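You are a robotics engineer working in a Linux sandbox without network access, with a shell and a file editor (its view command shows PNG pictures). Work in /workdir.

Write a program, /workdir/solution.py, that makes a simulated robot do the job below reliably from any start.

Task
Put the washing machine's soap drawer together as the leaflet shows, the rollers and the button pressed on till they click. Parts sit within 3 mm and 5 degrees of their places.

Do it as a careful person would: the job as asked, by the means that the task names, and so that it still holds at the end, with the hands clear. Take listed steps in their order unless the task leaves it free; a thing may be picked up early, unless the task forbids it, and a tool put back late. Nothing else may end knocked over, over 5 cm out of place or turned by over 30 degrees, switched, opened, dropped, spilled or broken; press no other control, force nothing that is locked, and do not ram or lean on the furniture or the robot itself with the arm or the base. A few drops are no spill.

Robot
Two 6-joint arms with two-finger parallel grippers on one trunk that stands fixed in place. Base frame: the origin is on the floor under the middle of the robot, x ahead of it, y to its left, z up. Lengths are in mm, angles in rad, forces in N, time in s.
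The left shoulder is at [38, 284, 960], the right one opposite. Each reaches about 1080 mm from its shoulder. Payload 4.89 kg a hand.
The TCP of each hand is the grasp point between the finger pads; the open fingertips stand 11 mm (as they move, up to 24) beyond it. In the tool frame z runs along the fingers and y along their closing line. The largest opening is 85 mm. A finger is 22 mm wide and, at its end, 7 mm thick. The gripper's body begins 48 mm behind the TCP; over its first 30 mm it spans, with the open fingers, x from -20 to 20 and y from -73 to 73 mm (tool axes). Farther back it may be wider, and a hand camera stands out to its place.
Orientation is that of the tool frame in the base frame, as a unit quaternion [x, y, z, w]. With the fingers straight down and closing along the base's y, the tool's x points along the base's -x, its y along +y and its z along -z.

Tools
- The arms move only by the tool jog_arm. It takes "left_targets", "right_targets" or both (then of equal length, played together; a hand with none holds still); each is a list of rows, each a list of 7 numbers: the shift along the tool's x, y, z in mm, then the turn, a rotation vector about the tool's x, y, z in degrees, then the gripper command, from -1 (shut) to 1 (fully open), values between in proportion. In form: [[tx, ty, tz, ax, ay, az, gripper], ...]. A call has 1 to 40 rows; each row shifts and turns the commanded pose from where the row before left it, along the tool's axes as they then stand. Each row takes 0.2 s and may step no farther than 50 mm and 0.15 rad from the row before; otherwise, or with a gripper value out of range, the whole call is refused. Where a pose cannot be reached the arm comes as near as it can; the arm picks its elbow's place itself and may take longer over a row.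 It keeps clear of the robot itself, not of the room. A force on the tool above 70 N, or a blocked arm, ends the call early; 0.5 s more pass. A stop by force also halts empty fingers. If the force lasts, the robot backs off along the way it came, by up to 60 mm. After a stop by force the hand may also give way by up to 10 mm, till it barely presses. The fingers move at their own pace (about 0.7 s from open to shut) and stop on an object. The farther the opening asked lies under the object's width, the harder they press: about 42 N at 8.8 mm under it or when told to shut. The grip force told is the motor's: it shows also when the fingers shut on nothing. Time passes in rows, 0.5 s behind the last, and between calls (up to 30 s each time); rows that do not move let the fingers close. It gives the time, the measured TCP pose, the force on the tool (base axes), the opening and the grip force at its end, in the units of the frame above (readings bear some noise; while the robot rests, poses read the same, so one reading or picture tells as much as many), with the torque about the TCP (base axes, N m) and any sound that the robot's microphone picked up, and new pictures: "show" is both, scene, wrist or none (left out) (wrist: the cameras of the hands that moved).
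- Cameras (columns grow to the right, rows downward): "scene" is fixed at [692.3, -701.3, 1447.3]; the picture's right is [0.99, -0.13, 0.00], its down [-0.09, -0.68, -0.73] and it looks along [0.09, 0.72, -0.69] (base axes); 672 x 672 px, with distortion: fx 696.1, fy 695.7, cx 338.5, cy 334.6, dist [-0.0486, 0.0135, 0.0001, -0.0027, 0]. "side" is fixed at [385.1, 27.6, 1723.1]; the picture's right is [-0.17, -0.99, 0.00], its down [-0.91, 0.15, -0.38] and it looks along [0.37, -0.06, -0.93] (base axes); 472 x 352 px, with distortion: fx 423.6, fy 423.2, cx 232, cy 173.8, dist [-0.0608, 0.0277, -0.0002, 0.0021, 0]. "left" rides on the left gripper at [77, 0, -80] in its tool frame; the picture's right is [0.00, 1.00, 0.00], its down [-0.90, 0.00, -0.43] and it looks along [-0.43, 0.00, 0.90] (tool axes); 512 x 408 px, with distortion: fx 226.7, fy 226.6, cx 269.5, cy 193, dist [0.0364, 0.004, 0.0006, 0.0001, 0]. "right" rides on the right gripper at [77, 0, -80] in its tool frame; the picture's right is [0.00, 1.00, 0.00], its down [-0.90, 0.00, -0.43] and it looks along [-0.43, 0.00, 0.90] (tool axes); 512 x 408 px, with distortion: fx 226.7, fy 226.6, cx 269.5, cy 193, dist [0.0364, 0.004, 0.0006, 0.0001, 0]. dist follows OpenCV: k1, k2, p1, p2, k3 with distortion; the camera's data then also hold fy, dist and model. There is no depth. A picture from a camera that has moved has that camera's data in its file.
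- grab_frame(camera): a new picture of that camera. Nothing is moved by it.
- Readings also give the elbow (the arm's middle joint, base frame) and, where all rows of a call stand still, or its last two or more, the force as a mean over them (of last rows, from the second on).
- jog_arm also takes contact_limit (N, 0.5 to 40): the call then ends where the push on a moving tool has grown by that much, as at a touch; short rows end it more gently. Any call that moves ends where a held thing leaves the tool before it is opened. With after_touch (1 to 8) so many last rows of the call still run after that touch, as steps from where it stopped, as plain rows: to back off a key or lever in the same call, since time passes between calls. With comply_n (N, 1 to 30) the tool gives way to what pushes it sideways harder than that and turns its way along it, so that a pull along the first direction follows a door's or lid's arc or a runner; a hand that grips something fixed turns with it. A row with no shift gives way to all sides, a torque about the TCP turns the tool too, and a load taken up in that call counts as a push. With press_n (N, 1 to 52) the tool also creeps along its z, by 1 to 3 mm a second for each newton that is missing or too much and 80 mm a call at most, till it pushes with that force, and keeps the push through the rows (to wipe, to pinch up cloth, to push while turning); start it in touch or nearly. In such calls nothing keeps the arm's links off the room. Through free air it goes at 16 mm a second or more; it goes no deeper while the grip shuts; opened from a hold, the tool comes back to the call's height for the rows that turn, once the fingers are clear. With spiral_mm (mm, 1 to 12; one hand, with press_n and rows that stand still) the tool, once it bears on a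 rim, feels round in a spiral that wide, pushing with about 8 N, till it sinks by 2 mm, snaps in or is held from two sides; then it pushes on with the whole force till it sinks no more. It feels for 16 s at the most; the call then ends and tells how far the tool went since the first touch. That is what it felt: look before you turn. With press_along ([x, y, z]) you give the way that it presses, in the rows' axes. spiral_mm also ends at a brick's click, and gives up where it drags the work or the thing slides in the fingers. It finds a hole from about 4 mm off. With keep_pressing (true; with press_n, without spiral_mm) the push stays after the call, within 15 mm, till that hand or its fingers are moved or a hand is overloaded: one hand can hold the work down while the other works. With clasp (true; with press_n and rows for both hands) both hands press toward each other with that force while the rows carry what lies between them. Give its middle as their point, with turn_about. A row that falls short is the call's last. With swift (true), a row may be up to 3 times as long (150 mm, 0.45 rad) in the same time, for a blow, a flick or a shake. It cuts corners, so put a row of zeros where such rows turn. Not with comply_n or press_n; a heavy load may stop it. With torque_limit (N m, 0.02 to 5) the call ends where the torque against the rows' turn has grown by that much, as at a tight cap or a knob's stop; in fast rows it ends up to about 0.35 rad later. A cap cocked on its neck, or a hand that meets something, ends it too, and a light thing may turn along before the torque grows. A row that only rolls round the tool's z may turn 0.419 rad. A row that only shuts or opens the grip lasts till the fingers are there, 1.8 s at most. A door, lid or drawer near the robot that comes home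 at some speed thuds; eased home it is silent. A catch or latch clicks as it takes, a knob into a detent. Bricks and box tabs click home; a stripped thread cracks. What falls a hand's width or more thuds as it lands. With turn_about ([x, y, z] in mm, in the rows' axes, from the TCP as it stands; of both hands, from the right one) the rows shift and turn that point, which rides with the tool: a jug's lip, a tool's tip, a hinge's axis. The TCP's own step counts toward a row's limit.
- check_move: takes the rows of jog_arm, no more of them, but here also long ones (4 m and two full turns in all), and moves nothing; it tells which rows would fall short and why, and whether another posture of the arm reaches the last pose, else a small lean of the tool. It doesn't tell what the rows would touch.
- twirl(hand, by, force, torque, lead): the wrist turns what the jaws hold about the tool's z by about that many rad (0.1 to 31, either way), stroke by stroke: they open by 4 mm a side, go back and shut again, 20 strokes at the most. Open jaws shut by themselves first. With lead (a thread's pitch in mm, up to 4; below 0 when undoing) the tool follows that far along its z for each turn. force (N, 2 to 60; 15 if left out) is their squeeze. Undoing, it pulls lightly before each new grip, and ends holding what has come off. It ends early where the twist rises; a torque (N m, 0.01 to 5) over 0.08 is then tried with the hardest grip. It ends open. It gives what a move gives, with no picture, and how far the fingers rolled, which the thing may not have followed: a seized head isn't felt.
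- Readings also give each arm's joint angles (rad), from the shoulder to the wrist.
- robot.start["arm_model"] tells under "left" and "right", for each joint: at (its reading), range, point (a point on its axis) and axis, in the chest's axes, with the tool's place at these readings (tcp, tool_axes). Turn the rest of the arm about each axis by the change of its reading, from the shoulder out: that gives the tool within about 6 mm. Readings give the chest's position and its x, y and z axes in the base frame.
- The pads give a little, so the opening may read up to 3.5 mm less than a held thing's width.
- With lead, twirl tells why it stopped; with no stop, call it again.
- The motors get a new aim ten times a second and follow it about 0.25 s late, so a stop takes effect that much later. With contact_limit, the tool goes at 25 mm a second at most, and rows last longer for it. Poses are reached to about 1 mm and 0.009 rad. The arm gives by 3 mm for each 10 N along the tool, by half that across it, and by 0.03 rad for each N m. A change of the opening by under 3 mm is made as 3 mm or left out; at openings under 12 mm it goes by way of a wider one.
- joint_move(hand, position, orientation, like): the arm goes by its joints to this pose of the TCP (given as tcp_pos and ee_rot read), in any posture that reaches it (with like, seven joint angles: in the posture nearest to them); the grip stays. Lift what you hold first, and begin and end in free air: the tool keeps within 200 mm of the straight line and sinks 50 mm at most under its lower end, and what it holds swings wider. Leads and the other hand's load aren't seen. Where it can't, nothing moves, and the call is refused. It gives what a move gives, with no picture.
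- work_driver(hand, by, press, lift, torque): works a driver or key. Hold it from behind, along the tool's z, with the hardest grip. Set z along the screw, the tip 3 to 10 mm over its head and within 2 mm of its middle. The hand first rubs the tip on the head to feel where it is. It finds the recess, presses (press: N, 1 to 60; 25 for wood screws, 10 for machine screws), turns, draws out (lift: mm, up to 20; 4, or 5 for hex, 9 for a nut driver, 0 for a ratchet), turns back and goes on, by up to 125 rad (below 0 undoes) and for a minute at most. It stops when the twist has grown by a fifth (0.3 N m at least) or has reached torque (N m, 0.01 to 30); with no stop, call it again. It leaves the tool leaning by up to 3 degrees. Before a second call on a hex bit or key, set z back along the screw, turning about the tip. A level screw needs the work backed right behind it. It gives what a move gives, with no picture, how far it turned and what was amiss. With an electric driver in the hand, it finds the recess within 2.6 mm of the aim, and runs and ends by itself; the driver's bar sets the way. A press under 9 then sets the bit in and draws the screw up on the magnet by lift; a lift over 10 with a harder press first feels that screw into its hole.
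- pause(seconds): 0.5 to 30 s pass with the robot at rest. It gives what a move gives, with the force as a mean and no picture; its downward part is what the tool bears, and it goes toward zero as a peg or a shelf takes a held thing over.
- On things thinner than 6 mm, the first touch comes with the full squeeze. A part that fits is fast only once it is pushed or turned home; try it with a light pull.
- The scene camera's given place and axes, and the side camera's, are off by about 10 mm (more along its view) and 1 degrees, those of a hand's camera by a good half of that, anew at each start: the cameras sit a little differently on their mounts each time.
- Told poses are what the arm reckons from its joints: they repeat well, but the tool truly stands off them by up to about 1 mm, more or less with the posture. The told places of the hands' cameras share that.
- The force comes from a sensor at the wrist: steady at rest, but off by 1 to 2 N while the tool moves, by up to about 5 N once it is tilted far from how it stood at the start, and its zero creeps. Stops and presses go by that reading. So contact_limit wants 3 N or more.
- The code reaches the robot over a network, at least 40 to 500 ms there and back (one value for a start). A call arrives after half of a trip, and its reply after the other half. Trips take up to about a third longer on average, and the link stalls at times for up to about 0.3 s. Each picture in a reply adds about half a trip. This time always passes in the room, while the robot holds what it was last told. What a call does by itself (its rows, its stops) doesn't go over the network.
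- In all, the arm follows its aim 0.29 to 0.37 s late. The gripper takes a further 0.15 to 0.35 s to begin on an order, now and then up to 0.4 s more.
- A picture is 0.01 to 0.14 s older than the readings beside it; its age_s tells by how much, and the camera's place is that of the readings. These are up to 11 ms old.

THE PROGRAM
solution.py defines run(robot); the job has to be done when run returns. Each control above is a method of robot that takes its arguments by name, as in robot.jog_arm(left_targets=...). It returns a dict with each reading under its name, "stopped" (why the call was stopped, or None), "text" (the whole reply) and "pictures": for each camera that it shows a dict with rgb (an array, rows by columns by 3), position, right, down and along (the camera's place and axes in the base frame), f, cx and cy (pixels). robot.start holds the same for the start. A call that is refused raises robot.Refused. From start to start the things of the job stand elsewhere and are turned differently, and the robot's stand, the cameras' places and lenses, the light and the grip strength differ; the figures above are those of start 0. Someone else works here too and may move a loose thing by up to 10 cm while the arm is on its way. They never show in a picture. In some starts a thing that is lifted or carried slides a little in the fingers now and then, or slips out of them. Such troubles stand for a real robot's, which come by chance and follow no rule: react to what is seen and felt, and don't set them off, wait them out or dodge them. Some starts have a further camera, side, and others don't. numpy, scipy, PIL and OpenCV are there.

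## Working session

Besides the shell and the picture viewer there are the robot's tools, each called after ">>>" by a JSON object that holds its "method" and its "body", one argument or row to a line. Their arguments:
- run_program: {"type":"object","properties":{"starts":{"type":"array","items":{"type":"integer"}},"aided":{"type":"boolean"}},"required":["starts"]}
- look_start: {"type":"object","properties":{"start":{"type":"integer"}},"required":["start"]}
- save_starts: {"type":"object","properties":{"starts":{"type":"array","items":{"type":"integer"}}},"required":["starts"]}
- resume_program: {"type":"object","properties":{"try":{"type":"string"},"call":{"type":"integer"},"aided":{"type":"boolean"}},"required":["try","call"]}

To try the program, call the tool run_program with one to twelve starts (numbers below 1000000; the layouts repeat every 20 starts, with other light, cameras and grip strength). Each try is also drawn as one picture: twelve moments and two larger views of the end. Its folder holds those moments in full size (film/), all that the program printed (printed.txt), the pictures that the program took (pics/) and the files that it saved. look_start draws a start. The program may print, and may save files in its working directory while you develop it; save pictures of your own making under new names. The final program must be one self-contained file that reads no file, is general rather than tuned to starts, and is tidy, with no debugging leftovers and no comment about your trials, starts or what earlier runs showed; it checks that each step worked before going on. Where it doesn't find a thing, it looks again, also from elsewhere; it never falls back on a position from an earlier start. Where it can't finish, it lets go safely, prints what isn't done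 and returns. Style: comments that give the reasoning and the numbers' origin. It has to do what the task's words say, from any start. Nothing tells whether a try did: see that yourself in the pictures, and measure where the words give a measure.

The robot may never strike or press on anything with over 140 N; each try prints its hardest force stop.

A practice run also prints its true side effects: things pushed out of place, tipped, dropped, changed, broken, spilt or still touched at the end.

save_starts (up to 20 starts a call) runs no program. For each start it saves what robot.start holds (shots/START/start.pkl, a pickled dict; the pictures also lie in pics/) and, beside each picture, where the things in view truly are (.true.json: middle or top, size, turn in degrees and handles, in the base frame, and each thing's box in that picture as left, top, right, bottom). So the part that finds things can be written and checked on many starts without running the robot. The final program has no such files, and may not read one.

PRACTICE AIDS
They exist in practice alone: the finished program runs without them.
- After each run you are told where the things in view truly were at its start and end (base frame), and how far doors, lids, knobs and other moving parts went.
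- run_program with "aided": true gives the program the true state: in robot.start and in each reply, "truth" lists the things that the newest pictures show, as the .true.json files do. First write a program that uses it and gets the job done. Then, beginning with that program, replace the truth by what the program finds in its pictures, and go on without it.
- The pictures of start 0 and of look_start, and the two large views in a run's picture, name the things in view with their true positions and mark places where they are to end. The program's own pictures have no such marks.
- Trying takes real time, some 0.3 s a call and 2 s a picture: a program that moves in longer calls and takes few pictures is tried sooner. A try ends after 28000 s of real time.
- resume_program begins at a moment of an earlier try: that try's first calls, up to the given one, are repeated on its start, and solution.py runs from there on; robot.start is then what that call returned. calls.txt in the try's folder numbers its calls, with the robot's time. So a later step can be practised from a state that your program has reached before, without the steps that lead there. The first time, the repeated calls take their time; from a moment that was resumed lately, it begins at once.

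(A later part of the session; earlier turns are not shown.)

```bash
cd /workdir && cat src/d_search.py
```

```text
def ramp(values, low, high):
    return np.clip((values - low) / (high - low), 0, 1)


def closeness(shape, pose, view):
    """From 0 to 1, how near the shape's edges lie to steps in colour. It is steadier than a fit's quality."""
    _, _, misses, heights = measure_edges(shape, pose, view, 3)
    return float(np.mean(np.exp(-(misses / 1.6) ** 2) * ramp(heights, 3, 9))) if len(misses) else 0.0


def colour_share(rgb, colour):
    """From 0 to 1, how well pixels suit a colour. The bands are wide, as light and cameras vary."""
    hsv = cv2.cvtColor(rgb.reshape(-1, 1, 3) / np.float32(255), cv2.COLOR_RGB2HSV).reshape(rgb.shape)
    hue, saturation, value = np.moveaxis(hsv, -1, 0)

    def near(middle, width):
        return ramp(np.abs((hue - middle + 180) % 360 - 180), width + 10, width)

    if colour == "blue":
        return near(212, 18) * ramp(saturation, 0.18, 0.32)
    if colour == "pink":
        return near(332, 22) * ramp(saturation, 0.06, 0.16)
    if colour == "orange":
        return near(30, 18) * ramp(saturation, 0.35, 0.6) * ramp(value, 0.2, 0.4)
    if colour == "green":
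        return near(135, 30) * ramp(saturation, 0.1, 0.22)
    if colour == "black":
        return ramp(value, 0.62, 0.42) * ramp(saturation * value, 0.14, 0.08)
    if colour == "grey":
        return ramp(saturation, 0.32, 0.2) * ramp(value, 0.1, 0.2) * ramp(value, 0.95, 0.8)
    return ramp(saturation * value, 0.22, 0.13) * ramp(saturation, 0.4, 0.28) * ramp(value, 0.25, 0.45)


DIRECTIONS = 8


def evidence(views, colour, xs, ys, z, doubt=0.2):
    """The views laid onto the plane at height z: a map for each edge direction, and one of colour.

    Only what really lies at that height falls on the same spot from every viewpoint. doubt counts
    like so many blank views, and thereby against spots that few views show.
    """
    grid = np.stack(np.broadcast_arrays(xs[None, :], ys[:, None], z), -1)
    total = np.zeros((DIRECTIONS + 1, *grid.shape[:2]), np.float32)
    seen_by = np.full(grid.shape[:2], doubt, np.float32)
    for view in views:
        coarse = grid[::3, ::3]
        seen = view.shows(coarse.reshape(-1, 3)).reshape(coarse.shape[:2]).astype(np.float32)
        if not seen.any():
            continue
        pixels = view.project(grid)
        seen = cv2.resize(seen, grid.shape[1::-1])
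        seen *= np.linalg.norm(grid - view.camera[:3, 3], axis=2) < view.sample(pixels, view.range) + 3
        flat = view.sample(pixels, cv2.GaussianBlur(view.rgb, (0, 0), 0.6))
        dx, dy = cv2.Sobel(flat, -1, 1, 0) / 4, cv2.Sobel(flat, -1, 0, 1) / 4
        xx, yy, xy = (dx * dx).sum(2), (dy * dy).sum(2), (dx * dy).sum(2)
        strength = ramp(np.sqrt(xx + yy), 8, 45) / (xx + yy + 1e-6) * (1 - view.sample(pixels, view.explained))
        for k in range(DIRECTIONS):
            double = 2 * np.pi * k / DIRECTIONS
            agreement = np.maximum((yy - xx) * math.cos(double) - 2 * xy * math.sin(double), 0)
            total[k] += seen * cv2.GaussianBlur(strength * agreement ** 2 / (xx + yy + 1e-6), (3, 3), 0.6)
        total[-1] += seen * colour_share(flat, colour)
        seen_by += seen
    return total / seen_by


def template(shape, rest):
    """The shape as seen from above, lying as in rest: points, their weights, and the edge points' directions."""
    eye = apply(inv(rest), apply(rest, shape.middle) + 600 * UP)
    chosen = shape.edges_seen(eye)
    chosen = chosen[np.abs(shape.tangents[chosen] @ rest[2, :3]) < 0.8]
    chosen = chosen[::max(1, len(chosen) // 90)]
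    edges, tangents = apply(rest, shape.points[chosen]), shape.tangents[chosen] @ rest[:3, :3].T
    skin = apply(rest, shape.skin_seen(eye))
    skin = skin[::max(1, len(skin) // 20)]
    # The colour should stop at the outline, so it counts against a match a little way outside.
    corners, outward = apply(rest, shape.corners), ring(1, 0, count=16)
    outside = corners[(corners @ outward.T).argmax(0)] + 9 * outward
    outside[:, 2] = corners[:, 2].max()
    weights = [np.full(len(group), share / len(group)) for group, share in ((edges, 0.65), (skin, 0.35), (outside, -0.35))]
    return np.vstack([edges, skin, outside]), np.concatenate(weights), np.arctan2(tangents[:, 1], tangents[:, 0])


class Matches:
    """How well a shape matches the views at each place of a grid over the area (x0, x1, y0, y1).

    rests are ways to lie on the bench, each with the yaws to try; they are also tried at so many
    heights, 4 mm apart.
    """

    def __init__(self, shape, colour, rests, views, area, cell, heights=1, doubt=0.2):
        templates = [template(shape, rest) for rest, _ in rests]
        everything = np.vstack([points for points, _, _ in templates])
        margin = int(np.hypot(*everything[:, :2].T).max() / cell) + 2
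        xs = np.arange(area[0] - margin * cell, area[1] + (margin + 1) * cell, cell)
        ys = np.arange(area[2] - margin * cell, area[3] + (margin + 1) * cell, cell)
        rows, columns = len(ys) - 2 * margin, len(xs) - 2 * margin
        top = everything[:, 2].max()
        levels = np.unique(np.round((everything[:, 2, None] - top) / 4) + np.arange(heights))
        maps = np.stack([evidence(views, colour, xs, ys, top + 4 * level, doubt) for level in levels], 1)
        self.cell, self.corner = cell, np.array([xs[margin], ys[margin]])
        self.poses, self.scores, self.levels = [], [], []
        for (rest, yaws), (points, weights, angles) in zip(rests, templates):
            layers = np.searchsorted(levels, np.round((points[:, 2] - top) / 4))
            for yaw in yaws:
                cells = np.round(apply(turn(z=yaw), points)[:, :2] / cell).astype(int) + margin
                channels = np.full(len(points), -1)
                channels[:len(angles)] = np.round((angles / np.pi + yaw / 180) * DIRECTIONS) % DIRECTIONS
                score = np.zeros((heights, rows, columns), np.float32)
                for (column, row), layer, channel, weight in zip(cells, layers, channels, weights.astype(np.float32)):
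                    score += weight * maps[channel, layer:layer + heights, row:row + rows, column:column + columns]
                self.poses.append(turn(z=yaw) @ rest)
                self.scores.append(score.max(0))
                self.levels.append(score.argmax(0).astype(np.uint8))

    def best(self, count, taken=(), apart=12.0, variants=1, least=0.15):
        """So many variants at each of the count best places, off the ground that the (shape, pose) in taken stand on."""
        best = np.max(self.scores, 0)
        for shape, pose in taken:
            outline = (apply(pose, shape.corners)[:, :2] - self.corner) / self.cell
            outline = cv2.convexHull(outline.round().astype(np.int32))
            cv2.polylines(cv2.fillConvexPoly(best, outline, 0), [outline], True, 0, int(14 / self.cell))
        found = []
        while len(found) < count * variants and best.max() > least:
            cells = np.argwhere(best > 0)
            peak = np.unravel_index(best.argmax(), best.shape)
            rows, columns = cells[np.linalg.norm(cells - peak, axis=1) < apart / self.cell].T
            scores = np.array([score[rows, columns] for score in self.scores])
            for k in np.argsort(-scores.max(1))[:variants]:
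                row, column = rows[scores[k].argmax()], columns[scores[k].argmax()]
                x, y = self.corner + self.cell * np.array([column, row])
                found.append(shift(x, y, 4.0 * self.levels[k][row, column]) @ self.poses[k])
            best[rows, columns] = 0
        return found


def find_trays(views, area, table):
    """(shape, pose) of the big green rectangles."""
    xs, ys = np.arange(area[0] - 60, area[1] + 60, 2.0), np.arange(area[2] - 60, area[3] + 60, 2.0)
    green = (evidence(views, "green", xs, ys, table + 10)[-1] > 0.25).astype(np.uint8)
    green = cv2.morphologyEx(cv2.medianBlur(green, 3), cv2.MORPH_CLOSE, np.ones((5, 5)))
    trays = []
    for outline in cv2.findContours(green, cv2.RETR_EXTERNAL, cv2.CHAIN_APPROX_NONE)[0]:
        middle, size, angle = cv2.minAreaRect((outline[:, 0] * 2 + [xs[0], ys[0]]).astype(np.float32))
        if min(size) > 150:
            trays.append((tray(size[0] / 2 + 1, size[1] / 2 + 1), shift(*middle, table) @ turn(z=angle)))
    return trays


def colour_match(shape, colour, pose, views, others=()):
    """How well the shape's visible faces have the colour."""
    shares = []
    for view in views:
        points = apply(pose, shape.skin_seen(apply(inv(pose), view.camera[:3, 3])))
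        points = points[view.shows(points, others)]
        if len(points):
            shares.append(colour_share(view.sample(view.project(points)[None]), colour)[0])
    return float(np.concatenate(shares).mean()) if shares else 0.0


def surround_match(shape, colour, pose, views):
    """How much of the ground just outside the shape's outline has the colour too."""
    shares = [np.zeros(1)]
    for view in views:
        outline = cv2.convexHull(view.project(apply(pose, shape.corners)).round().astype(np.int32))
        band = cv2.polylines(np.zeros(view.rgb.shape[:2], np.uint8), [outline], True, 1, 13)
        cv2.polylines(cv2.fillConvexPoly(band, outline, 0), [outline], True, 0, 5)
        if band.any():
            shares.append(colour_share(view.rgb[band > 0], colour))
    return float(np.concatenate(shares).mean())


def solve_mount(hand, sightings):
    """Sets the hand's camera mount from (view, shell pose in that camera's frame) pairs.

    The shell stands still and level, so the right mount is the one under which all sightings
    agree. Returns the shell's pose and by how much (mm) each sighting is left in disagreement.
    """
    view, local = sightings[-1]
    rough = view.camera @ local

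    def unpack(x):
        return shift(*x[:3]) @ turn(*x[3:6]), shift(*x[6:9]) @ turn(z=x[9])

    def disagreements(x):
        mount, shell = unpack(x)
        return np.array([step_between(shell, view.told @ mount @ local, SHELL.middle) for view, local in sightings])

    def residuals(x):
        # A sighting is good to about 0.3 mm and 0.1 degrees; a mount is off by some mm and under a degree.
        return np.r_[(disagreements(x) / [0.3, 0.3, 0.3, 0.1, 0.1, 0.05]).ravel(), x[:6] / [6, 6, 10, 0.7, 0.7, 0.7]]

    start = np.r_[hand.mount[:3, 3], rotvec(hand.mount), rough[:3, 3], yaw_of(rough)]
    solution = least_squares(residuals, start, loss="soft_l1").x
    hand.mount, shell = unpack(solution)
    return shell, np.linalg.norm(disagreements(solution)[:, :3], axis=1)
```

```bash
cd /workdir && cat src/e_hand.py
```

```text
# ---------------------------------------------------------------------------
# Moving
# ---------------------------------------------------------------------------

DOWN = turn(y=180)      # fingers straight down, closing along y, the camera on the robot's side
OPEN = 85.0
SPEED = 220.0           # mm/s through free air; a row allows 250
CAMERA = np.array([77.0, 0.0, -80.0])  # in the tool frame
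LONGEST_STRETCH = 0.98  # share of the straight arm's length; it leaves the elbow bent by 0.4 rad
WIDEST_ROLL = 165.0     # the last joint's range is 175 degrees either way


class Trouble(Exception):
    """A step did not work out."""


def lean_of(tool):
    """The rotation vector that leans fingers from straight down to where they point."""
    axis = np.cross(-UP, tool[:3, 2])
    return unit(axis) * math.degrees(math.atan2(np.linalg.norm(axis), -tool[2, 2]))


def heading_of(tool):
    return yaw_of(turn(*-lean_of(tool)) @ tool @ DOWN)


def posed(position, yaw=0.0, lean=(0.0, 0.0, 0.0)):
    return shift(*position) @ turn(*lean) @ turn(z=yaw) @ DOWN


class Hand:
    """One arm with its gripper and camera."""

    def __init__(self, robot, name):
        self.robot, self.name = robot, name
        self.side = 1 if name == "left" else -1
        model = robot.start["arm_model"][name]
        points, level_axis = np.array(model["point"]), np.array(model["axis"][1])
        self.base = points[0] + robot.start["chest position"]
        self.offset = abs((points[5] - points[0]) @ level_axis)
        self.upper, self.fore = (np.linalg.norm(np.cross(points[b] - points[a], level_axis)) for a, b in ((1, 3), (3, 4)))
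        self.wrist_link = np.linalg.norm(np.cross(points[6] - points[5], model["axis"][6]))
        self.length = abs((model["tcp"] - points[5]) @ model["axis"][6])
        self.mount = np.eye(4)
        self.table = TABLE
        self.clicks = 0         # how many were heard while this hand moved
        self.read(robot.start)
        self.aim = self.tool  # the commanded pose, from which each call's rows count
        self.opening = min(self.width, OPEN)

    def read(self, reply):
        self.tool = shift(*reply[self.name + "_tcp_pos"])
        self.tool[:3, :3] = Rotation.from_quat(reply[self.name + "_ee_rot"]).as_matrix()
        self.width = reply[self.name + "_grip_width"]
        self.force = np.array(reply.get(self.name + "_mean force", reply[self.name + "_force"]))
        self.reply = reply
        return reply

    def posture(self, tool):
        """For this tool pose: how stretched the arm is, the last joint's roll, and the arm's joints."""
        wrist = apply(tool, [0, 0, -self.length])
        x, y = (wrist - self.base)[:2]
        heading = math.atan2(y, x) + self.side * math.asin(min(1.0, self.offset / math.hypot(x, y)))
        ahead = np.array([math.cos(heading), math.sin(heading), 0.0])
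        sideways = np.cross(UP, ahead)
        link = unit(np.cross(tool[:3, 2], sideways))
        inner_wrist = wrist - self.wrist_link * link
        forearm_end = inner_wrist + self.side * self.offset * sideways
        span = np.linalg.norm(forearm_end - self.base)
        line = (forearm_end - self.base) / span
        part = (span ** 2 + self.upper ** 2 - self.fore ** 2) / (2 * span)
        elbow = self.base + part * line + math.sqrt(max(self.upper ** 2 - part ** 2, 0)) * np.cross(line, sideways)
        roll = math.degrees(math.atan2(-tool[:3, 1] @ link, -tool[:3, 0] @ link))
        return span / (self.upper + self.fore), roll, [elbow, forearm_end, inner_wrist, wrist, apply(tool, [0, 0, -70])]

    def reaches(self, tool):
        stretch, roll, _ = self.posture(tool)
        return stretch <= LONGEST_STRETCH and abs(roll) <= WIDEST_ROLL

    def within_reach(self, tool):
        """The pose, drawn level toward the shoulder as far as need be."""
        inward = unit((self.base - tool[:3, 3]) * [1, 1, 0])
        while self.posture(tool)[0] > LONGEST_STRETCH and np.linalg.norm((tool[:3, 3] - self.base)[:2]) > 400:
            tool = shift(*4 * inward) @ tool
        return tool

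    def coordinates(self, tool):
        """Position, yaw (counted the way that the last joint has to turn) and the lean in the yawed axes.

        Between two poses with the same lean in these terms, what the hand holds stays upright.
        """
        yaw = heading_of(tool)
        yaw += 360 * round((self.posture(tool)[1] - 20 * self.side - yaw) / 360)
        return np.r_[tool[:3, 3], yaw, lean_of(turn(z=-yaw) @ tool)]

    def steps(self, start, goal, speed=SPEED):
        """The way from start to goal as one pose for each row. A row lasts 0.2 s and turns 8.6 degrees at most."""
        start = self.coordinates(start)
        way = self.coordinates(goal) - start
        count = math.ceil(max(np.linalg.norm(way[:3]) / (0.2 * speed), (abs(way[3]) + np.linalg.norm(way[4:])) / 8.0, 1))
        return [shift(*at[:3]) @ turn(z=at[3]) @ turn(*at[4:]) @ DOWN
                for at in (start + way * k / count for k in range(1, count + 1))]

    def rows(self, poses, speed):
        way = [self.aim]
        for goal in poses:
            way += self.steps(way[-1], goal, speed)
        return [self.row(inv(last) @ pose) for last, pose in zip(way, way[1:])]

    def row(self, step=np.eye(4)):
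        return [*step[:3, 3].tolist(), *rotvec(step).tolist(), 2 * self.opening / OPEN - 1]

    def jog(self, rows, **options):
        """Plays the rows, 40 to a call. Returns whether a touch that was felt for ended them."""
        for first in range(0, len(rows), 40):
            batch, last_call = rows[first:first + 40], first + 40 >= len(rows)
            settings = {key: value for key, value in options.items() if last_call or key != "show"}
            try:
                reply = self.read(self.robot.jog_arm(**{self.name + "_targets": batch}, **settings))
            except self.robot.Refused as refusal:
                raise Trouble("the %s hand's move was refused: %s" % (self.name, refusal)) from None
            note(*(["stopped", reply["stopped"], self.tool, self.width, [l for l in reply["text"].split("\n") if "heard" in l]] if reply["stopped"] and "contact_limit" not in options else []))
            self.clicks += "snap" in reply["text"] or "click" in reply["text"]
            for row in batch:
                self.aim = self.aim @ shift(*row[:3]) @ turn(*row[3:6])
            # Under load the arm gives by about half a millimetre for each newton.
            astray = np.linalg.norm(self.tool[:3, 3] - self.aim[:3, 3]) > 8 + np.linalg.norm(self.force)
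            if reply["stopped"] or astray:
                self.aim = self.tool
                if not (reply["stopped"] and "contact_limit" in options):
                    raise Trouble("the %s hand did not get there: %s" % (self.name, reply["stopped"] or "it fell short"))
                return True
        return False

    def move(self, *poses, speed=SPEED, rest=0, **options):
        return self.jog(self.rows(poses, speed) + [self.row()] * rest, **options)

    def grip(self, opening):
        self.opening = float(np.clip(opening, 0, OPEN))
        self.jog([self.row()] * 2)

    def rise(self, height, speed=80.0):
        self.move(self.within_reach(shift(z=height) @ self.aim), speed=speed)

    def push(self, idle, limit, done):
        """Pushes straight down, about 5 N more at each step, till done() or till the force passes the limit.

        idle is the force reading in free air. The hand gives way to what pushes it sideways, except
        for a small share of the push, which keeps a tall part from leaning over.
        """
        for _ in range(60):
            force = self.force - idle
            note("   push", self.tool, force, self.clicks, self.width)
            if done() or force[2] > limit:
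                return
            aside = unit(force[:2]) * max(np.linalg.norm(force[:2]) - 0.12 * force[2], 0)
            self.move(shift(*0.1 * aside, -2.5) @ self.aim, speed=15, rest=1)

    def relax(self):
        """Takes the load off the arm without moving the tool."""
        self.move(self.tool, speed=30)

    def look(self, *poses, **options):
        """Goes through the poses, comes to rest and takes a picture."""
        self.move(*poses, rest=1, show="wrist", **options)
        pictures = self.reply.get("pictures") or {}
        if self.name not in pictures:
            pictures = self.robot.grab_frame(camera=self.name)["pictures"]
        # The joints' play scatters the tool round the commanded pose, so a running mean tells where that is.
        self.aim = nudged(self.aim, 0.35 * step_between(self.aim, self.tool, np.zeros(3)), self.aim[:3, 3])
        return View(pictures[self.name], self, self.tool, self.width)

    def viewing(self, point, tool, height, slant=10.0):
        """A pose turned like tool, with the TCP at that height, whose camera sees the point.

        slant is the line of sight's angle from the fingers; from about 28 degrees on they hide things.
        """
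        sight = tool[:3, :3] @ [-math.sin(math.radians(slant)), 0, math.cos(math.radians(slant))]
        offset = tool[:3, :3] @ CAMERA
        pose = tool.copy()
        pose[:3, 3] = point + sight * (height + offset[2] - point[2]) / sight[2] - offset
        return self.within_reach(pose)

    def route(self, goal, height):
        """The way to the goal: straight up to the height, across within reach, and straight down."""
        up, over = (self.within_reach(shift(z=max(height - pose[2, 3], 0)) @ pose) for pose in (self.aim, goal))
        across = [self.within_reach(pose) for pose in self.steps(up, over, 0.95 * SPEED)]
        return [up] * bool(up[2, 3] > self.aim[2, 3] + 3) + across[:-1] + [over] * bool(over[2, 3] > goal[2, 3] + 3) + [goal]
```

```bash
cd /workdir && cat src/f_bench.py
```

```text
# ---------------------------------------------------------------------------
# Where things are
# ---------------------------------------------------------------------------

BENCH = (540.0, 1020.0, -520.0, 640.0)  # the part of the bench that the arms can work on: x0, x1, y0, y1
CLEAR = 88.0  # height of the way across it: the tallest thing, the panel on its tray, is 72 high


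def around(place, reach):
    return place[0] - reach, place[0] + reach, place[1] - reach, place[1] + reach


def labels_match(pose, views):
    """How well the pockets' floors show their colours, which tells the shell's front from its rear."""
    shares = []
    for view in views:
        for colour, x in POCKETS.items():
            points = apply(pose, box(x + np.linspace(-18, 18, 5), np.linspace(-13, 13, 4), (FLOOR + 1,)))
            points = points[view.shows(points, [(SHELL, pose)])]
            if len(points):
                shares.append(colour_share(view.sample(view.project(points)[None]), colour)[0])
    return float(np.concatenate(shares).mean()) if shares else 0.0


class Bench:
    """The two hands and what they know about the things before them."""

    def __init__(self, robot):
        self.hands = [Hand(robot, "left"), Hand(robot, "right")]
        self.shell = Shell("shell", "white")
        self.trays, self.holders = [], []
        self.snags = []  # (where a thing stood, shape, pose): unseen things that the fingertips met beside it
        self.parts = leaflet_order(self.shell)
        self.sweeps = 0

    def solids(self, *but):
        """(shape, pose) of all that has been found."""
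        return [(thing.shape, thing.pose) for thing in [self.shell] + self.parts
                if thing.pose is not None and thing not in but]

    def obstacles(self, thing):
        """(shape, pose) of all that a hand has to keep clear of when it handles the thing."""
        snags = [snag for place, *snag in self.snags if np.linalg.norm(place - thing.pose[:3, 3]) < 3]
        return self.solids(thing) + self.trays + self.holders + snags

    def set_pose(self, thing, pose):
        """Notes a thing's pose; what is fitted in it goes along."""
        for part in self.parts:
            if part.fitted and part.host is thing:
                self.set_pose(part, pose @ inv(thing.pose) @ part.pose)
        thing.pose = pose

    def park(self, hand):
        """Out of the other arm's way, and off the bench."""
        rest = posed((520, 470 * hand.side, 1000))
        if np.abs(hand.aim - rest).max() > 5:
            hand.move(*hand.route(rest, 900))

    def nearest_hand(self, point):
        return min(self.hands, key=lambda hand: np.linalg.norm(point - hand.base))

    def use(self, hand):
        for other in self.hands:
            if other is not hand:
                self.park(other)

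    def travel(self, hand, goal, load=((0, 0, 35),)):
        """The way to the goal on which the hand and its load (corners in the tool frame) pass over everything."""
        corners = np.vstack([hand_shape(hand.width).corners, ARM.corners, load])
        hang = max(-(corners @ pose[2, :3]).min() for pose in [hand.aim] + hand.steps(hand.aim, goal))
        return hand.route(goal, hand.table + CLEAR + hang)

    def sweep(self, hand):
        """Pictures of the hand's half of the bench from five places, other ones each time."""
        self.use(hand)
        hand.opening = OPEN
        ys = (450, 400, 270, 140, 80) if hand.side > 0 else (-380, -340, -230, -110, -50)
        inward = (0, 70, -50)[self.sweeps // 2 % 3] * hand.side
        self.sweeps += 1
        return [hand.look(*hand.route(hand.within_reach(posed((x, y - inward, 980))), 900))
                for x, y in zip((640, 860, 760, 640, 850), ys)]

    def look_round(self, hand, point, height):
        """Pictures of the point from four sides."""
        self.use(hand)
        poses = [hand.viewing(point, posed(point, yaw, lean), hand.table + height, slant=6)
                 for yaw, lean in ((40, (-18, -8, 0)), (0, (0, -24, 0)), (-40, (18, -8, 0)), (0, (0, 8, 0)))]
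        return [hand.look(*hand.route(pose, pose[2, 3])) for pose in poses]

    def look_at(self, place, height):
        """The same with the nearest hand, which has to be empty."""
        hand = self.nearest_hand(place)
        hand.opening = OPEN
        return self.look_round(hand, place, height)

    def fit_shell(self, guess, views, sigma, reaches=(5, 3, 2)):
        contents = [(part.shape, guess @ inv(self.shell.pose) @ part.pose) for part in self.parts if part.fitted]
        return Fit(SHELL, guess, views, sigma, reaches, contents)

    def sight_shell(self, view):
        """The shell's fit in one picture, wherever it stands and even if the camera's mount is unknown, or None."""
        sigma = (15, 15, 15, 1.5, 1.5, 5)
        fits = [self.fit_shell(guess @ turn(z=flip), [view], sigma)
                for guess in Matches(SHELL, "white", [(shift(z=TABLE), range(0, 360, 3))], [view], BENCH, 2.5).best(2)
                for flip in (0, 180)]
        if not fits:
            return None
        # The long walls match almost as well when shifted along themselves.
        best = max(fits, key=lambda fit: fit.quality + 0.3 * labels_match(fit.pose, [view]))
        best = max((self.fit_shell(best.pose @ shift(x=x), [view], sigma) for x in (-12, 0, 12)),
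                   key=lambda fit: fit.quality)
        return best if best.quality > 0.55 and best.count > 200 and labels_match(best.pose, [view]) > 0.4 else None

    def calibrate(self, hand, views):
        """Finds the shell in the pictures, then sees it from all round to learn the camera's mount.

        Returns whether the sightings agree; they don't if the shell was moved meanwhile.
        """
        sighted = [(fit.quality * fit.count, fit.pose, view) for view in views for fit in [self.sight_shell(view)] if fit]
        sightings, misses = [], np.zeros(0)
        if sighted:
            _, self.shell.pose, view = max(sighted, key=lambda entry: entry[0])
            sightings.append((view, inv(view.camera) @ self.shell.pose))
        if self.shell.pose is None:
            return False
        # Rolling the hand shows the mount's errors across the fingers, leaning it those along them.
        for yaw, lean in ((0, (0, -22, 0)), (0, (20, 0, 0)), (0, (-20, 0, 0)), (0, (0, 14, 0)),
                          (65, (0, -10, 0)), (120, (0, -10, 0)), (-65, (0, -10, 0)), (-120, (0, -10, 0))):
            middle = apply(self.shell.pose, SHELL.middle)
            view = hand.look(hand.viewing(middle, posed(middle, yaw * hand.side, lean), 910, slant=6))
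            fit = self.fit_shell(self.shell.pose, [view], (10, 10, 10, 1.5, 1.5, 2), (10, 6, 3, 2))
            if fit.quality < 0.6:
                fit = self.sight_shell(view)
            if fit:
                sightings.append((view, inv(view.camera) @ fit.pose))
                self.shell.pose, misses = solve_mount(hand, sightings)
        note("calib", hand.name, misses, self.shell.pose, hand.mount)
        if np.sum(misses < 1.5) < 7 or misses.max() > 4:
            hand.mount = np.eye(4)
            return False
        hand.table = self.shell.pose[2, 3]
        return True

    def survey(self):
        views = []
        for hand in self.hands:
            for _ in range(4):
                sweep = self.sweep(hand)
                if self.calibrate(hand, sweep):
                    break
            else:
                raise Trouble("the shell was not found")
            views += sweep
        self.find_loose(views)
        self.holders = [(HOLDER, part.pose) for part in self.parts if part.shape is PLATE and part.pose is not None]

    def refit_shell(self, views):
        """Refines the shell's pose, level on the bench. Returns whether it is still about where it was."""
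        guess = shift(*self.shell.pose[:2, 3], views[0].hand.table) @ turn(z=yaw_of(self.shell.pose))
        fit = self.fit_shell(guess, views, (3, 3, 0.2, 0.05, 0.05, 1.5))
        if fit.quality < 0.75:
            wider = self.fit_shell(guess, views, (8, 8, 0.2, 0.05, 0.05, 4), (14, 8, 5, 3, 2))
            fit = wider if wider.quality > fit.quality + 0.05 else fit
        note("shell", fit.quality, fit.count, step_between(self.shell.pose, fit.pose, SHELL.middle))
        if fit.quality > 0.6:
            self.set_pose(self.shell, fit.pose)
        return fit.quality > 0.6

    def find_shell(self, hand):
        """Looks for a shell that has been moved."""
        for height in (220, 280):
            views = self.look_round(hand, apply(self.shell.pose, SHELL.middle), height)
            fits = [fit for fit in map(self.sight_shell, views) if fit]
            note("find shell", [(f.quality, f.count, f.pose) for f in fits])
            if fits:
                self.set_pose(self.shell, max(fits, key=lambda fit: fit.quality).pose)
                if self.refit_shell(views):
                    return
        raise Trouble("the shell was not found")

    def fit(self, thing, guess, views, slack=4.0):
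        """The thing's fit near the guess, with a merit that also counts its colour.

        It is taken to stand level, unless a tilt (it may rest on a tray's rim) fits clearly better.
        """
        middle = apply(guess, thing.shape.middle)
        others = [(shape, pose) for shape, pose in self.solids(thing)
                  if np.linalg.norm(apply(pose, shape.middle) - middle) < shape.radius + thing.shape.radius + 60]
        outline = apply(guess, thing.shape.points[::7])
        views = sorted(views, key=lambda view: np.linalg.norm(view.camera[:3, 3] - middle)
                       / (view.shows(outline, others).mean() + 0.01))[:5]
        angle = min(8.0, math.degrees(slack / thing.shape.radius))
        fit = Fit(thing.shape, guess, views, (slack, slack, 3, 0.05, 0.05, angle), (5, 3, 2), others)
        if isinstance(thing, Part) and fit.quality > 0.2:
            tilted = Fit(thing.shape, fit.pose, views, (3, 3, 3, 8, 8, 4), (4, 3, 2), others)
            if tilted.quality > fit.quality + 0.04 and np.linalg.norm(rotvec(tilted.pose @ inv(fit.pose))[:2]) > 3:
                fit = tilted
        return self.rate(thing, fit, views, others)

    def rate(self, thing, fit, views, others):
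        fit.colour = colour_match(thing.shape, thing.colour, fit.pose, views, others)
        fit.merit = (fit.quality * min(1.0, fit.colour / 0.55) * min(1.0, fit.count / 30)
                     * (1 - 0.5 * surround_match(thing.shape, thing.colour, fit.pose, views)))
        return fit

    def overlaps(self, part, pose, solids, share=0.04):
        """Whether more than that share of the part would take up the room of one of the solids."""
        inside = apply(pose, part.shape.skin - 1.4 * part.shape.skin_normals)
        return any(np.mean(shape.depth(apply(inv(other), inside)) > 0) > share for shape, other in solids)

    def can_lie(self, part, pose, table):
        """Whether the part would rest on something without sinking into it. The trays are known less well."""
        points = apply(pose, np.vstack([part.shape.points, part.shape.skin]))
        height, solids = points[:, 2].min() - table, self.solids(part)
        gaps = [-shape.depth(apply(inv(other), points)).max() for shape, other in solids + self.trays + self.holders]
        return (height > -3 and min(height, *gaps) < 3
                and not self.overlaps(part, pose, solids) and not self.overlaps(part, pose, self.trays, 0.1))

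    def search(self, part, views, area):
        """All fits of the part standing upright on the bench or a tray in the area, the best first."""
        big, solids = part.shape.radius > 60, self.solids(part)
        yaws = np.arange(0, 360 / part.fold, 2 if big else 6) if part.fold < ROUND else [0]
        rests = [(shift(z=views[0].hand.table + FLOOR / 2), yaws)]
        guesses = Matches(part.shape, part.colour, rests, views, area, 2.5 if big else 1.5).best(2 if big else 8, solids)
        if part.fold == 1:
            guesses += [guess @ turn(z=180) for guess in guesses]
        fits = [self.fit(part, guess, views) for guess in guesses]
        return sorted((fit for fit in fits if not self.overlaps(part, fit.pose, solids)), key=lambda fit: -fit.merit)

    def search_fallen(self, part, views, area):
        """The best fit of the part in the area, lying or leaning in any way and on anything."""
        shape, table, solids = part.shape, views[0].hand.table, self.solids(part)
        for view in views:
            view.explain(solids + self.trays + self.holders)
        step, rests = 45 if shape.radius < 20 else 18, []
        for tilt in range(0, 181, step):
            on_end = tilt % 180 == 0
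            for spin in [0] if on_end else np.arange(0, 360 / part.fold, 22.5):
                rest = turn(y=tilt) @ turn(z=spin) @ shift(*-shape.middle)
                yaws = np.arange(0, 360 / part.fold if on_end else 360, min(step, 30))
                rests.append((shift(z=table - lowest(shape, rest)) @ rest, yaws))
        matches = Matches(shape, part.colour, rests, views, area, np.clip(shape.radius / 13, 1.5, 5), heights=15, doubt=2)
        guesses = matches.best(6, apart=max(shape.radius / 2, 12), variants=8, least=0.08)
        guesses += [shift(z=z) @ part.home for z in range(0, part.entry + 4, 6)]

        def fit_from(guess):
            fit = self.rate(part, Fit(shape, guess, views, (6, 6, 6, 15, 15, 15), (7, 4, 3, 2), solids), views, solids)
            fit.merit *= part.is_in_line(fit.pose) or self.can_lie(part, fit.pose, table)
            return fit

        fits = [fit_from(guess) for guess in guesses]
        for _ in range(2):
            # Parallel edges hold a fit in the wrong place, and some parts look much the same from both ends.
            for fit in sorted(fits, key=lambda fit: -fit.merit)[:2]:
                nudges = np.kron(np.diag([4, 4, 5, 12, 12, 12]), [[1], [-1]])
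                fits += [fit_from(nudged(fit.pose, nudge, apply(fit.pose, shape.middle))) for nudge in nudges]
                fits += [fit_from(fit.pose @ nudged(np.eye(4), np.r_[0, 0, 0, 180 * axis], shape.middle)) for axis in (X, Y)]
        self.fits = sorted(fits, key=lambda fit: -fit.merit)
        return max(fits, key=lambda fit: fit.merit)

    def find_loose(self, views):
        """Finds the trays and all parts that are still to be fitted."""
        self.trays = find_trays(views, BENCH, self.shell.pose[2, 3])
        loose = [part for part in self.parts if not part.fitted]
        for part in loose:
            part.pose = None
        # Big and brightly coloured parts first: their holes and walls could pass for the small plain ones.
        for part in sorted(loose, key=lambda part: (part.colour in ("grey", "black") or part.shape is TUBE,
                                                    -len(part.shape.skin))):
            fits = self.search(part, views, BENCH)
            note("find", part.name, [(f.merit, f.quality, f.colour, f.count, f.pose) for f in fits[:2]])
            if fits and fits[0].merit > 0.35:
                part.pose = fits[0].pose

    def find_fallen(self, part, place):
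        """The part's pose near the place, however it lies, or None. A find has to hold up in a closer look."""
        for height, reach, quality in ((200, 130, 0.55), (150, 15, 0.6)):
            views = self.look_at(place, height)
            if np.linalg.norm(place - self.shell.pose[:3, 3]) < 160 and not self.refit_shell(views):
                self.find_shell(views[0].hand)
            fit = self.search_fallen(part, views, around(place, reach))
            note("fallen", part.name, fit.merit, fit.quality, fit.colour, fit.count, apply(fit.pose, part.shape.middle), tilt_of(fit.pose), fit.pose[:3, 2])
            if fit.merit < 0.33 or fit.quality < quality:
                return None
            place = apply(fit.pose, part.shape.middle)
        # A round part is given the spin at which the fingers close on it level.
        return fit.pose @ turn(z=math.degrees(math.atan2(fit.pose[2, 1], fit.pose[2, 0])) * (part.fold == ROUND))

    def look_for(self, part):
        """Looks for a loose part round the place where it was last, then all over the bench."""
        last, part.pose = part.pose, None
        place = part.home[:3, 3] if last is None else np.r_[last[:2, 3], TABLE + 20]
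        if last is not None and not part.astray:
            fits = self.search(part, self.look_at(place, 200), around(place, 130))
            note("look for", part.name, [(f.merit, f.quality, f.colour, f.count, f.pose) for f in fits[:2]])
            if fits and fits[0].merit > 0.5:
                part.pose = fits[0].pose
        for _ in range(2):
            if part.pose is None and not part.astray:
                self.find_loose([view for hand in self.hands for view in self.sweep(hand)])
        grid = box((660, 840), range(-400, 601, 200), (TABLE + 20,))
        for spot in [place] + sorted(grid, key=lambda spot: np.linalg.norm(spot - place)):
            if part.pose is None:
                part.astray, part.pose = True, self.find_fallen(part, spot)
        return part.pose is not None
```

```bash
cd /workdir && cat src/g_plan.py
```

```text
# ---------------------------------------------------------------------------
# Choosing how to hold and how to press
# ---------------------------------------------------------------------------

GAP = 6.0      # room on either side of a part while the fingers come down or leave
AWKWARD = 5.0  # a plan costs about 1 with upright fingers, and this much with them pitched by 25 degrees
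STEEPEST_LEAN = 62.0  # beyond it the wrist comes down on the bench
LEAFLET = 900.0       # its foot is no nearer than this


def clearance(tool, width, solids, table):
    """The least room (mm) between the gripper with its camera, and the bench with the solids on it."""
    shape = hand_shape(width)
    points = apply(tool, np.vstack([shape.points, shape.skin, ARM.points, ARM.skin]))
    room = points[:, 2].min() - table
    for shape, pose in solids:
        corners = apply(pose, shape.corners)
        near = points[((points > corners.min(0) - 8) & (points < corners.max(0) + 8)).all(1)]
        if len(near):
            room = min(room, -shape.depth(apply(inv(pose), near)).max())
    return room


def facings(thing, point, closing):
    """Poses at a point of the thing with the fingers down, for each way round that makes a difference."""
    return [posed(point, math.degrees(math.atan2(-sign * closing[0], sign * closing[1])))
            for sign in ((1,) if thing.fold > 1 else (1, -1))]


def grasps(thing):
    """(cost, tool pose in the thing's frame, width): deep and upright ones cost least.

    The fingers may pitch about their closing line, which takes the wrist nearer to the shoulder.
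    """
    for point, closing, width in thing.pinches:
        for facing, pitch in itertools.product(facings(thing, point, closing), range(-40, 41, 8)):
            for depth in (13, 10, 7.5, 5.5, 4):
                # The lower corner of a pitched fingertip goes that deep below the pinch point.
                beyond = (depth - 11 * abs(math.sin(math.radians(pitch)))) / math.cos(math.radians(pitch))
                if beyond > -1:
                    yield (abs(pitch) / 12 + 10 / (beyond + 4),
                           facing @ turn(y=pitch) @ shift(z=beyond - tip_of(width)), width)


def all_round_grasps(part):
    """Grasps like those above, but from every side and across any two opposite faces."""
    shape, axes = part.shape, np.eye(3)
    spans = {(int(closing[1]), width, closing @ point) for point, closing, width in part.pinches}
    spans |= {(k, round(np.ptp(shape.corners[:, k])), shape.middle[k]) for k in range(part.fold == ROUND, 3)}
    for (k, width, middle), pitch in itertools.product(sorted(spans), range(0, 360, 15)):
        faces = [shape.points[np.abs(shape.points[:, k] - middle - side * width / 2) < 0.4] for side in (-1, 1)]
        if width + 2 * GAP > OPEN or not all(map(len, faces)):
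            continue
        # Turning the part by a half changes the fingers' places too, except across its top and foot.
        for sign in (1,) if k < 2 and part.fold > 1 else (1, -1):
            tool = shift(*middle * axes[k])
            tool[:3, :3] = np.c_[axes[k - 1], sign * axes[k], sign * np.cross(axes[k - 1], axes[k])]
            tool = tool @ turn(y=pitch)
            local = [apply(inv(tool), face) for face in faces]
            asides = np.linspace(local[0][:, 0].min() - 6, local[0][:, 0].max() + 6, 5)
            for aside, depth in itertools.product(asides, (12, 7, 3, 1.5)):
                # The pads reach that deep over both faces, at least 3 mm in from their own edges.
                first = max(face[np.abs(face[:, 0] - aside) < 8, 2].min(initial=1000) for face in local)
                grasp = tool @ shift(aside, 0, first + depth - tip_of(width))
                if first < 1000 and clearance(grasp, width + 2 * GAP, [(shape, np.eye(4))], -1000) > 2:
                    yield 10 / (depth + 2) + 2 * abs(aside - asides[2]) / np.ptp(asides), grasp, width


def touches(thing, spots):
    """(cost, tool pose in the thing's frame) with the shut fingertips, or their lower edge, on a spot."""
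    for point, closing in spots:
        for facing, pitch in itertools.product(facings(thing, point, closing), range(-32, 33, 8)):
            yield abs(pitch) / 8, facing @ turn(y=pitch) @ shift(x=11 * np.sign(pitch), z=-tip_of(0))


def pose_cost(hand, tool, margin):
    """Infinite out of reach, and high with a stretched arm, a wound-up or low wrist, or the camera far ahead."""
    lean = 180 - tilt_of(tool)
    if lean > STEEPEST_LEAN:
        return math.inf
    stretch, roll, joints = hand.posture(shift(z=30) @ tool)
    if stretch > LONGEST_STRETCH - 0.006 * margin or abs(roll) > WIDEST_ROLL - 5 * margin:
        return math.inf

    def ahead(point, radius):
        # The leaflet stands close behind the things and slopes away by over 0.6 mm for each mm of height.
        return point[0] + radius - 0.6 * (point[2] - radius - hand.table)

    for joint in np.array(joints[1:4]) - 30 * UP:
        if joint[2] < hand.table + 130 or ahead(joint, 60) > max(tool[0, 3] + 25, LEAFLET):
            return math.inf
    return (25 * max(stretch - 0.93, 0) + (roll / 120) ** 2 + max(lean - 41, 0) / 8
            + max(ahead(apply(tool, CAMERA), 25) - tool[0, 3] - 25, 0) / 12)


def best_turn(hand, thing, pose, grasp, openings, solids, spare=0, margin=1):
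    """The cheapest of the thing's like poses for this grasp: (cost, turn, how far above it to let go).

    With margin 1 there is a millimetre to spare all round, with 0 the hand may just brush past.
    """
    options = sorted((pose_cost(hand, pose @ like @ grasp, margin) + short / 4, k, short)
                     for k, like in enumerate(thing.turns) for short in {0, min(2.5, spare), spare / 2, spare})
    best = (math.inf, None, 0)
    for cost, k, short in options:
        if cost >= best[0]:
            break
        tool = shift(z=short) @ pose @ thing.turns[k] @ grasp
        room = math.inf
        for opening in openings:
            if room > 1.5 * margin - 0.5:
                room = min(room, clearance(tool, opening, solids, hand.table))
        cost += max(4 / max(room, 0.1) - 1, 0)
        if room > 1.5 * margin - 0.5 and cost < best[0]:
            best = (cost, thing.turns[k], short)
    return best


Plan = collections.namedtuple("Plan", "cost hand turn grasp width", defaults=(math.inf, None, None, None, 0))


def plan_move(bench, thing, start, goal, spare=0, margin=1):
    """The cheapest way to take the thing that is in reach and clear of everything at both ends."""
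    solids = bench.obstacles(thing)
    best = Plan()
    for cost, grasp, width in sorted(grasps(thing), key=lambda option: option[0]):
        for hand in bench.hands:
            if cost < best.cost:
                openings = (width + 2 * GAP, width)
                pick_cost, like, _ = best_turn(hand, thing, start, grasp, openings, solids, 0, margin)
                if cost + pick_cost < best.cost:
                    total = cost + pick_cost + best_turn(hand, thing, goal, grasp, openings, solids, spare, margin)[0]
                    if total < best.cost:
                        best = Plan(total, hand, like, grasp, width)
    return best


def free_spots(bench, part, tilt=0):
    """Poses with that tilt on a tray, square to it and 2 cm clear of other things, the easiest to reach first.

    A tilted part points to the left or right, which is where the hands can lean farthest.
    """
    spots = []
    quarters, spins = (range(4), (0, 90)) if tilt % 180 else (range(max(4 // part.fold, 1)), (0,))
    for (shape, pose), quarter, spin in itertools.product(bench.trays, quarters, spins[:1 + (part.fold < ROUND)]):
        rest = turn(z=90 * quarter) @ turn(y=tilt) @ turn(z=spin) @ shift(*-part.shape.middle)
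        room = shape.corners.max(0)[:2] - np.abs(apply(rest, part.shape.corners)).max(0)[:2]
        if room.min() > 9 and abs((pose @ rest)[0, 2]) <= abs((pose @ rest)[1, 2]) + 0.01:
            for x, y in itertools.product(*(np.unique(np.linspace(-1, 1, 4) * max(side - 25, 0)) for side in room)):
                spot = pose @ shift(x, y, FLOOR - lowest(part.shape, rest)) @ rest
                if all(other.depth(apply(inv(place) @ spot, part.shape.points)).max() < -20
                       for other, place in bench.solids() + bench.holders):
                    spots.append(spot)
    return sorted(spots, key=lambda spot: max(np.linalg.norm(spot[:3, 3] - hand.base) for hand in bench.hands))


def plan_stopover(bench, part, margin):
    """The best way to the seat by way of a free spot: (cost of the harder leg, first leg, spot)."""
    best = (math.inf, Plan(), None)
    for spot in free_spots(bench, part)[:8]:
        plan = plan_move(bench, part, part.pose, spot, 0, margin)
        if plan.cost < best[0] - 0.5:
            cost = max(plan.cost, plan_move(bench, part, spot, part.home, part.spare, margin).cost)
            best = min(best, (cost, plan, spot), key=lambda option: option[0])
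    return best


def plan_rescue(bench, part, margin):
    """For a part that lies over or in a tight place: the move that brings it to a free spot, as upright as can be.

    Leaning first one way and then the other, a hand turns it by about 100 degrees in one move.
    """
    solids, picks = bench.obstacles(part), []
    slack = shift(z=1.5)  # the fingertips may come down on what the part lies on
    for (cost, grasp, width), hand in itertools.product(all_round_grasps(part), bench.hands):
        more, like, _ = best_turn(hand, part, slack @ part.pose, grasp, (width + 2 * GAP, width), solids, 0, margin)
        if like is not None:
            picks.append(Plan(cost + more, hand, like, grasp, width))
    picks.sort(key=lambda plan: plan.cost)
    note("picks", len(picks))
    for tilt in [*range(0, part.rocks + 1, 15), 90, 180] if picks else ():
        best, spots = (Plan(), None), free_spots(bench, part, tilt)
        for plan, spot in itertools.product(picks, spots[::len(spots) // 16 + 1]):
            if plan.cost < best[0].cost - 0.5:
                openings = (plan.width + 2 * GAP, plan.width)
                cost = plan.cost + best_turn(plan.hand, part, slack @ spot, plan.grasp, openings, solids, 0, margin)[0]
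                if cost < best[0].cost:
                    best = plan._replace(cost=cost), spot
        if best[0].hand:
            return best
    return Plan(), None


def plan_way(bench, part):
    """The plan for the part's next move, and the spot where that ends if it is not yet the seat.

    A part that one hand can hardly both take and put in is passed on by way of a tray.
    """
    for margin in (1, 0):
        if tilt_of(part.pose) < 15:
            direct = plan_move(bench, part, part.pose, part.home, part.spare, margin)
            if direct.cost > AWKWARD:
                cost, plan, spot = plan_stopover(bench, part, margin)
                if cost + 1.5 < direct.cost:
                    return plan, spot
            if direct.hand:
                return direct, None
        if part.astray or not margin:
            plan, spot = plan_rescue(bench, part, margin)
            if plan.hand:
                return plan, spot
    raise Trouble("it can't be reached")


def plan_touch(bench, thing, pose, spots, hands):
    """The cheapest way to set fingertips on one of the spots of the thing in this pose."""
    solids = bench.obstacles(thing)
    best = Plan()
    for cost, touch in sorted(touches(thing, spots), key=lambda option: option[0]):
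        for hand in hands:
            if cost < best.cost:
                more, like, _ = best_turn(hand, thing, pose, touch, [0], solids)
                if cost + more < best.cost:
                    best = Plan(cost + more, hand, like, touch)
    return best


def arms_apart(*hands_and_tools):
    """The least distance between the two arms' middle lines and cameras at these tool poses."""
    lines = []
    for hand, tool in hands_and_tools:
        joints = hand.posture(tool)[2] + [apply(tool, CAMERA)]
        lines.append(np.vstack([along(start, end, 20) for start, end in zip(joints, joints[1:])]))
    return np.linalg.norm(lines[0][:, None] - lines[1], axis=2).min()


def plan_press(bench, part):
    """Plans for the hand that presses on the part and, if need be, for one that holds the shell down.

    The rollers' pins stand outside the shell's foot, so a push of over 25 N on them would tip it.
    The other hand then rests on the opposite wall.
    """
    side = part.seat[1, 3] if part.host is bench.shell else 0
    if abs(side) < 78:
        return plan_touch(bench, part, part.home, part.presses, bench.hands), None
    best, least = (Plan(), None), math.inf
    for presser, holder in itertools.permutations(bench.hands):
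        press = plan_touch(bench, part, part.home, part.presses, [presser])
        for x, closing in itertools.product((-70, 0, 70), (X, Y)) if press.hand else ():
            hold = plan_touch(bench, bench.shell, bench.shell.pose, [((x, -np.sign(side) * 76.5, 40), closing)], [holder])
            if hold.hand:
                # The arms' links are up to 120 mm thick.
                apart = arms_apart((presser, part.home @ press.turn @ press.grasp), (holder, bench.shell.pose @ hold.grasp))
                cost = press.cost + hold.cost + max(220 - apart, 0) / 20
                if apart > 140 and cost < least:
                    best, least = (press, hold), cost
    return best
```

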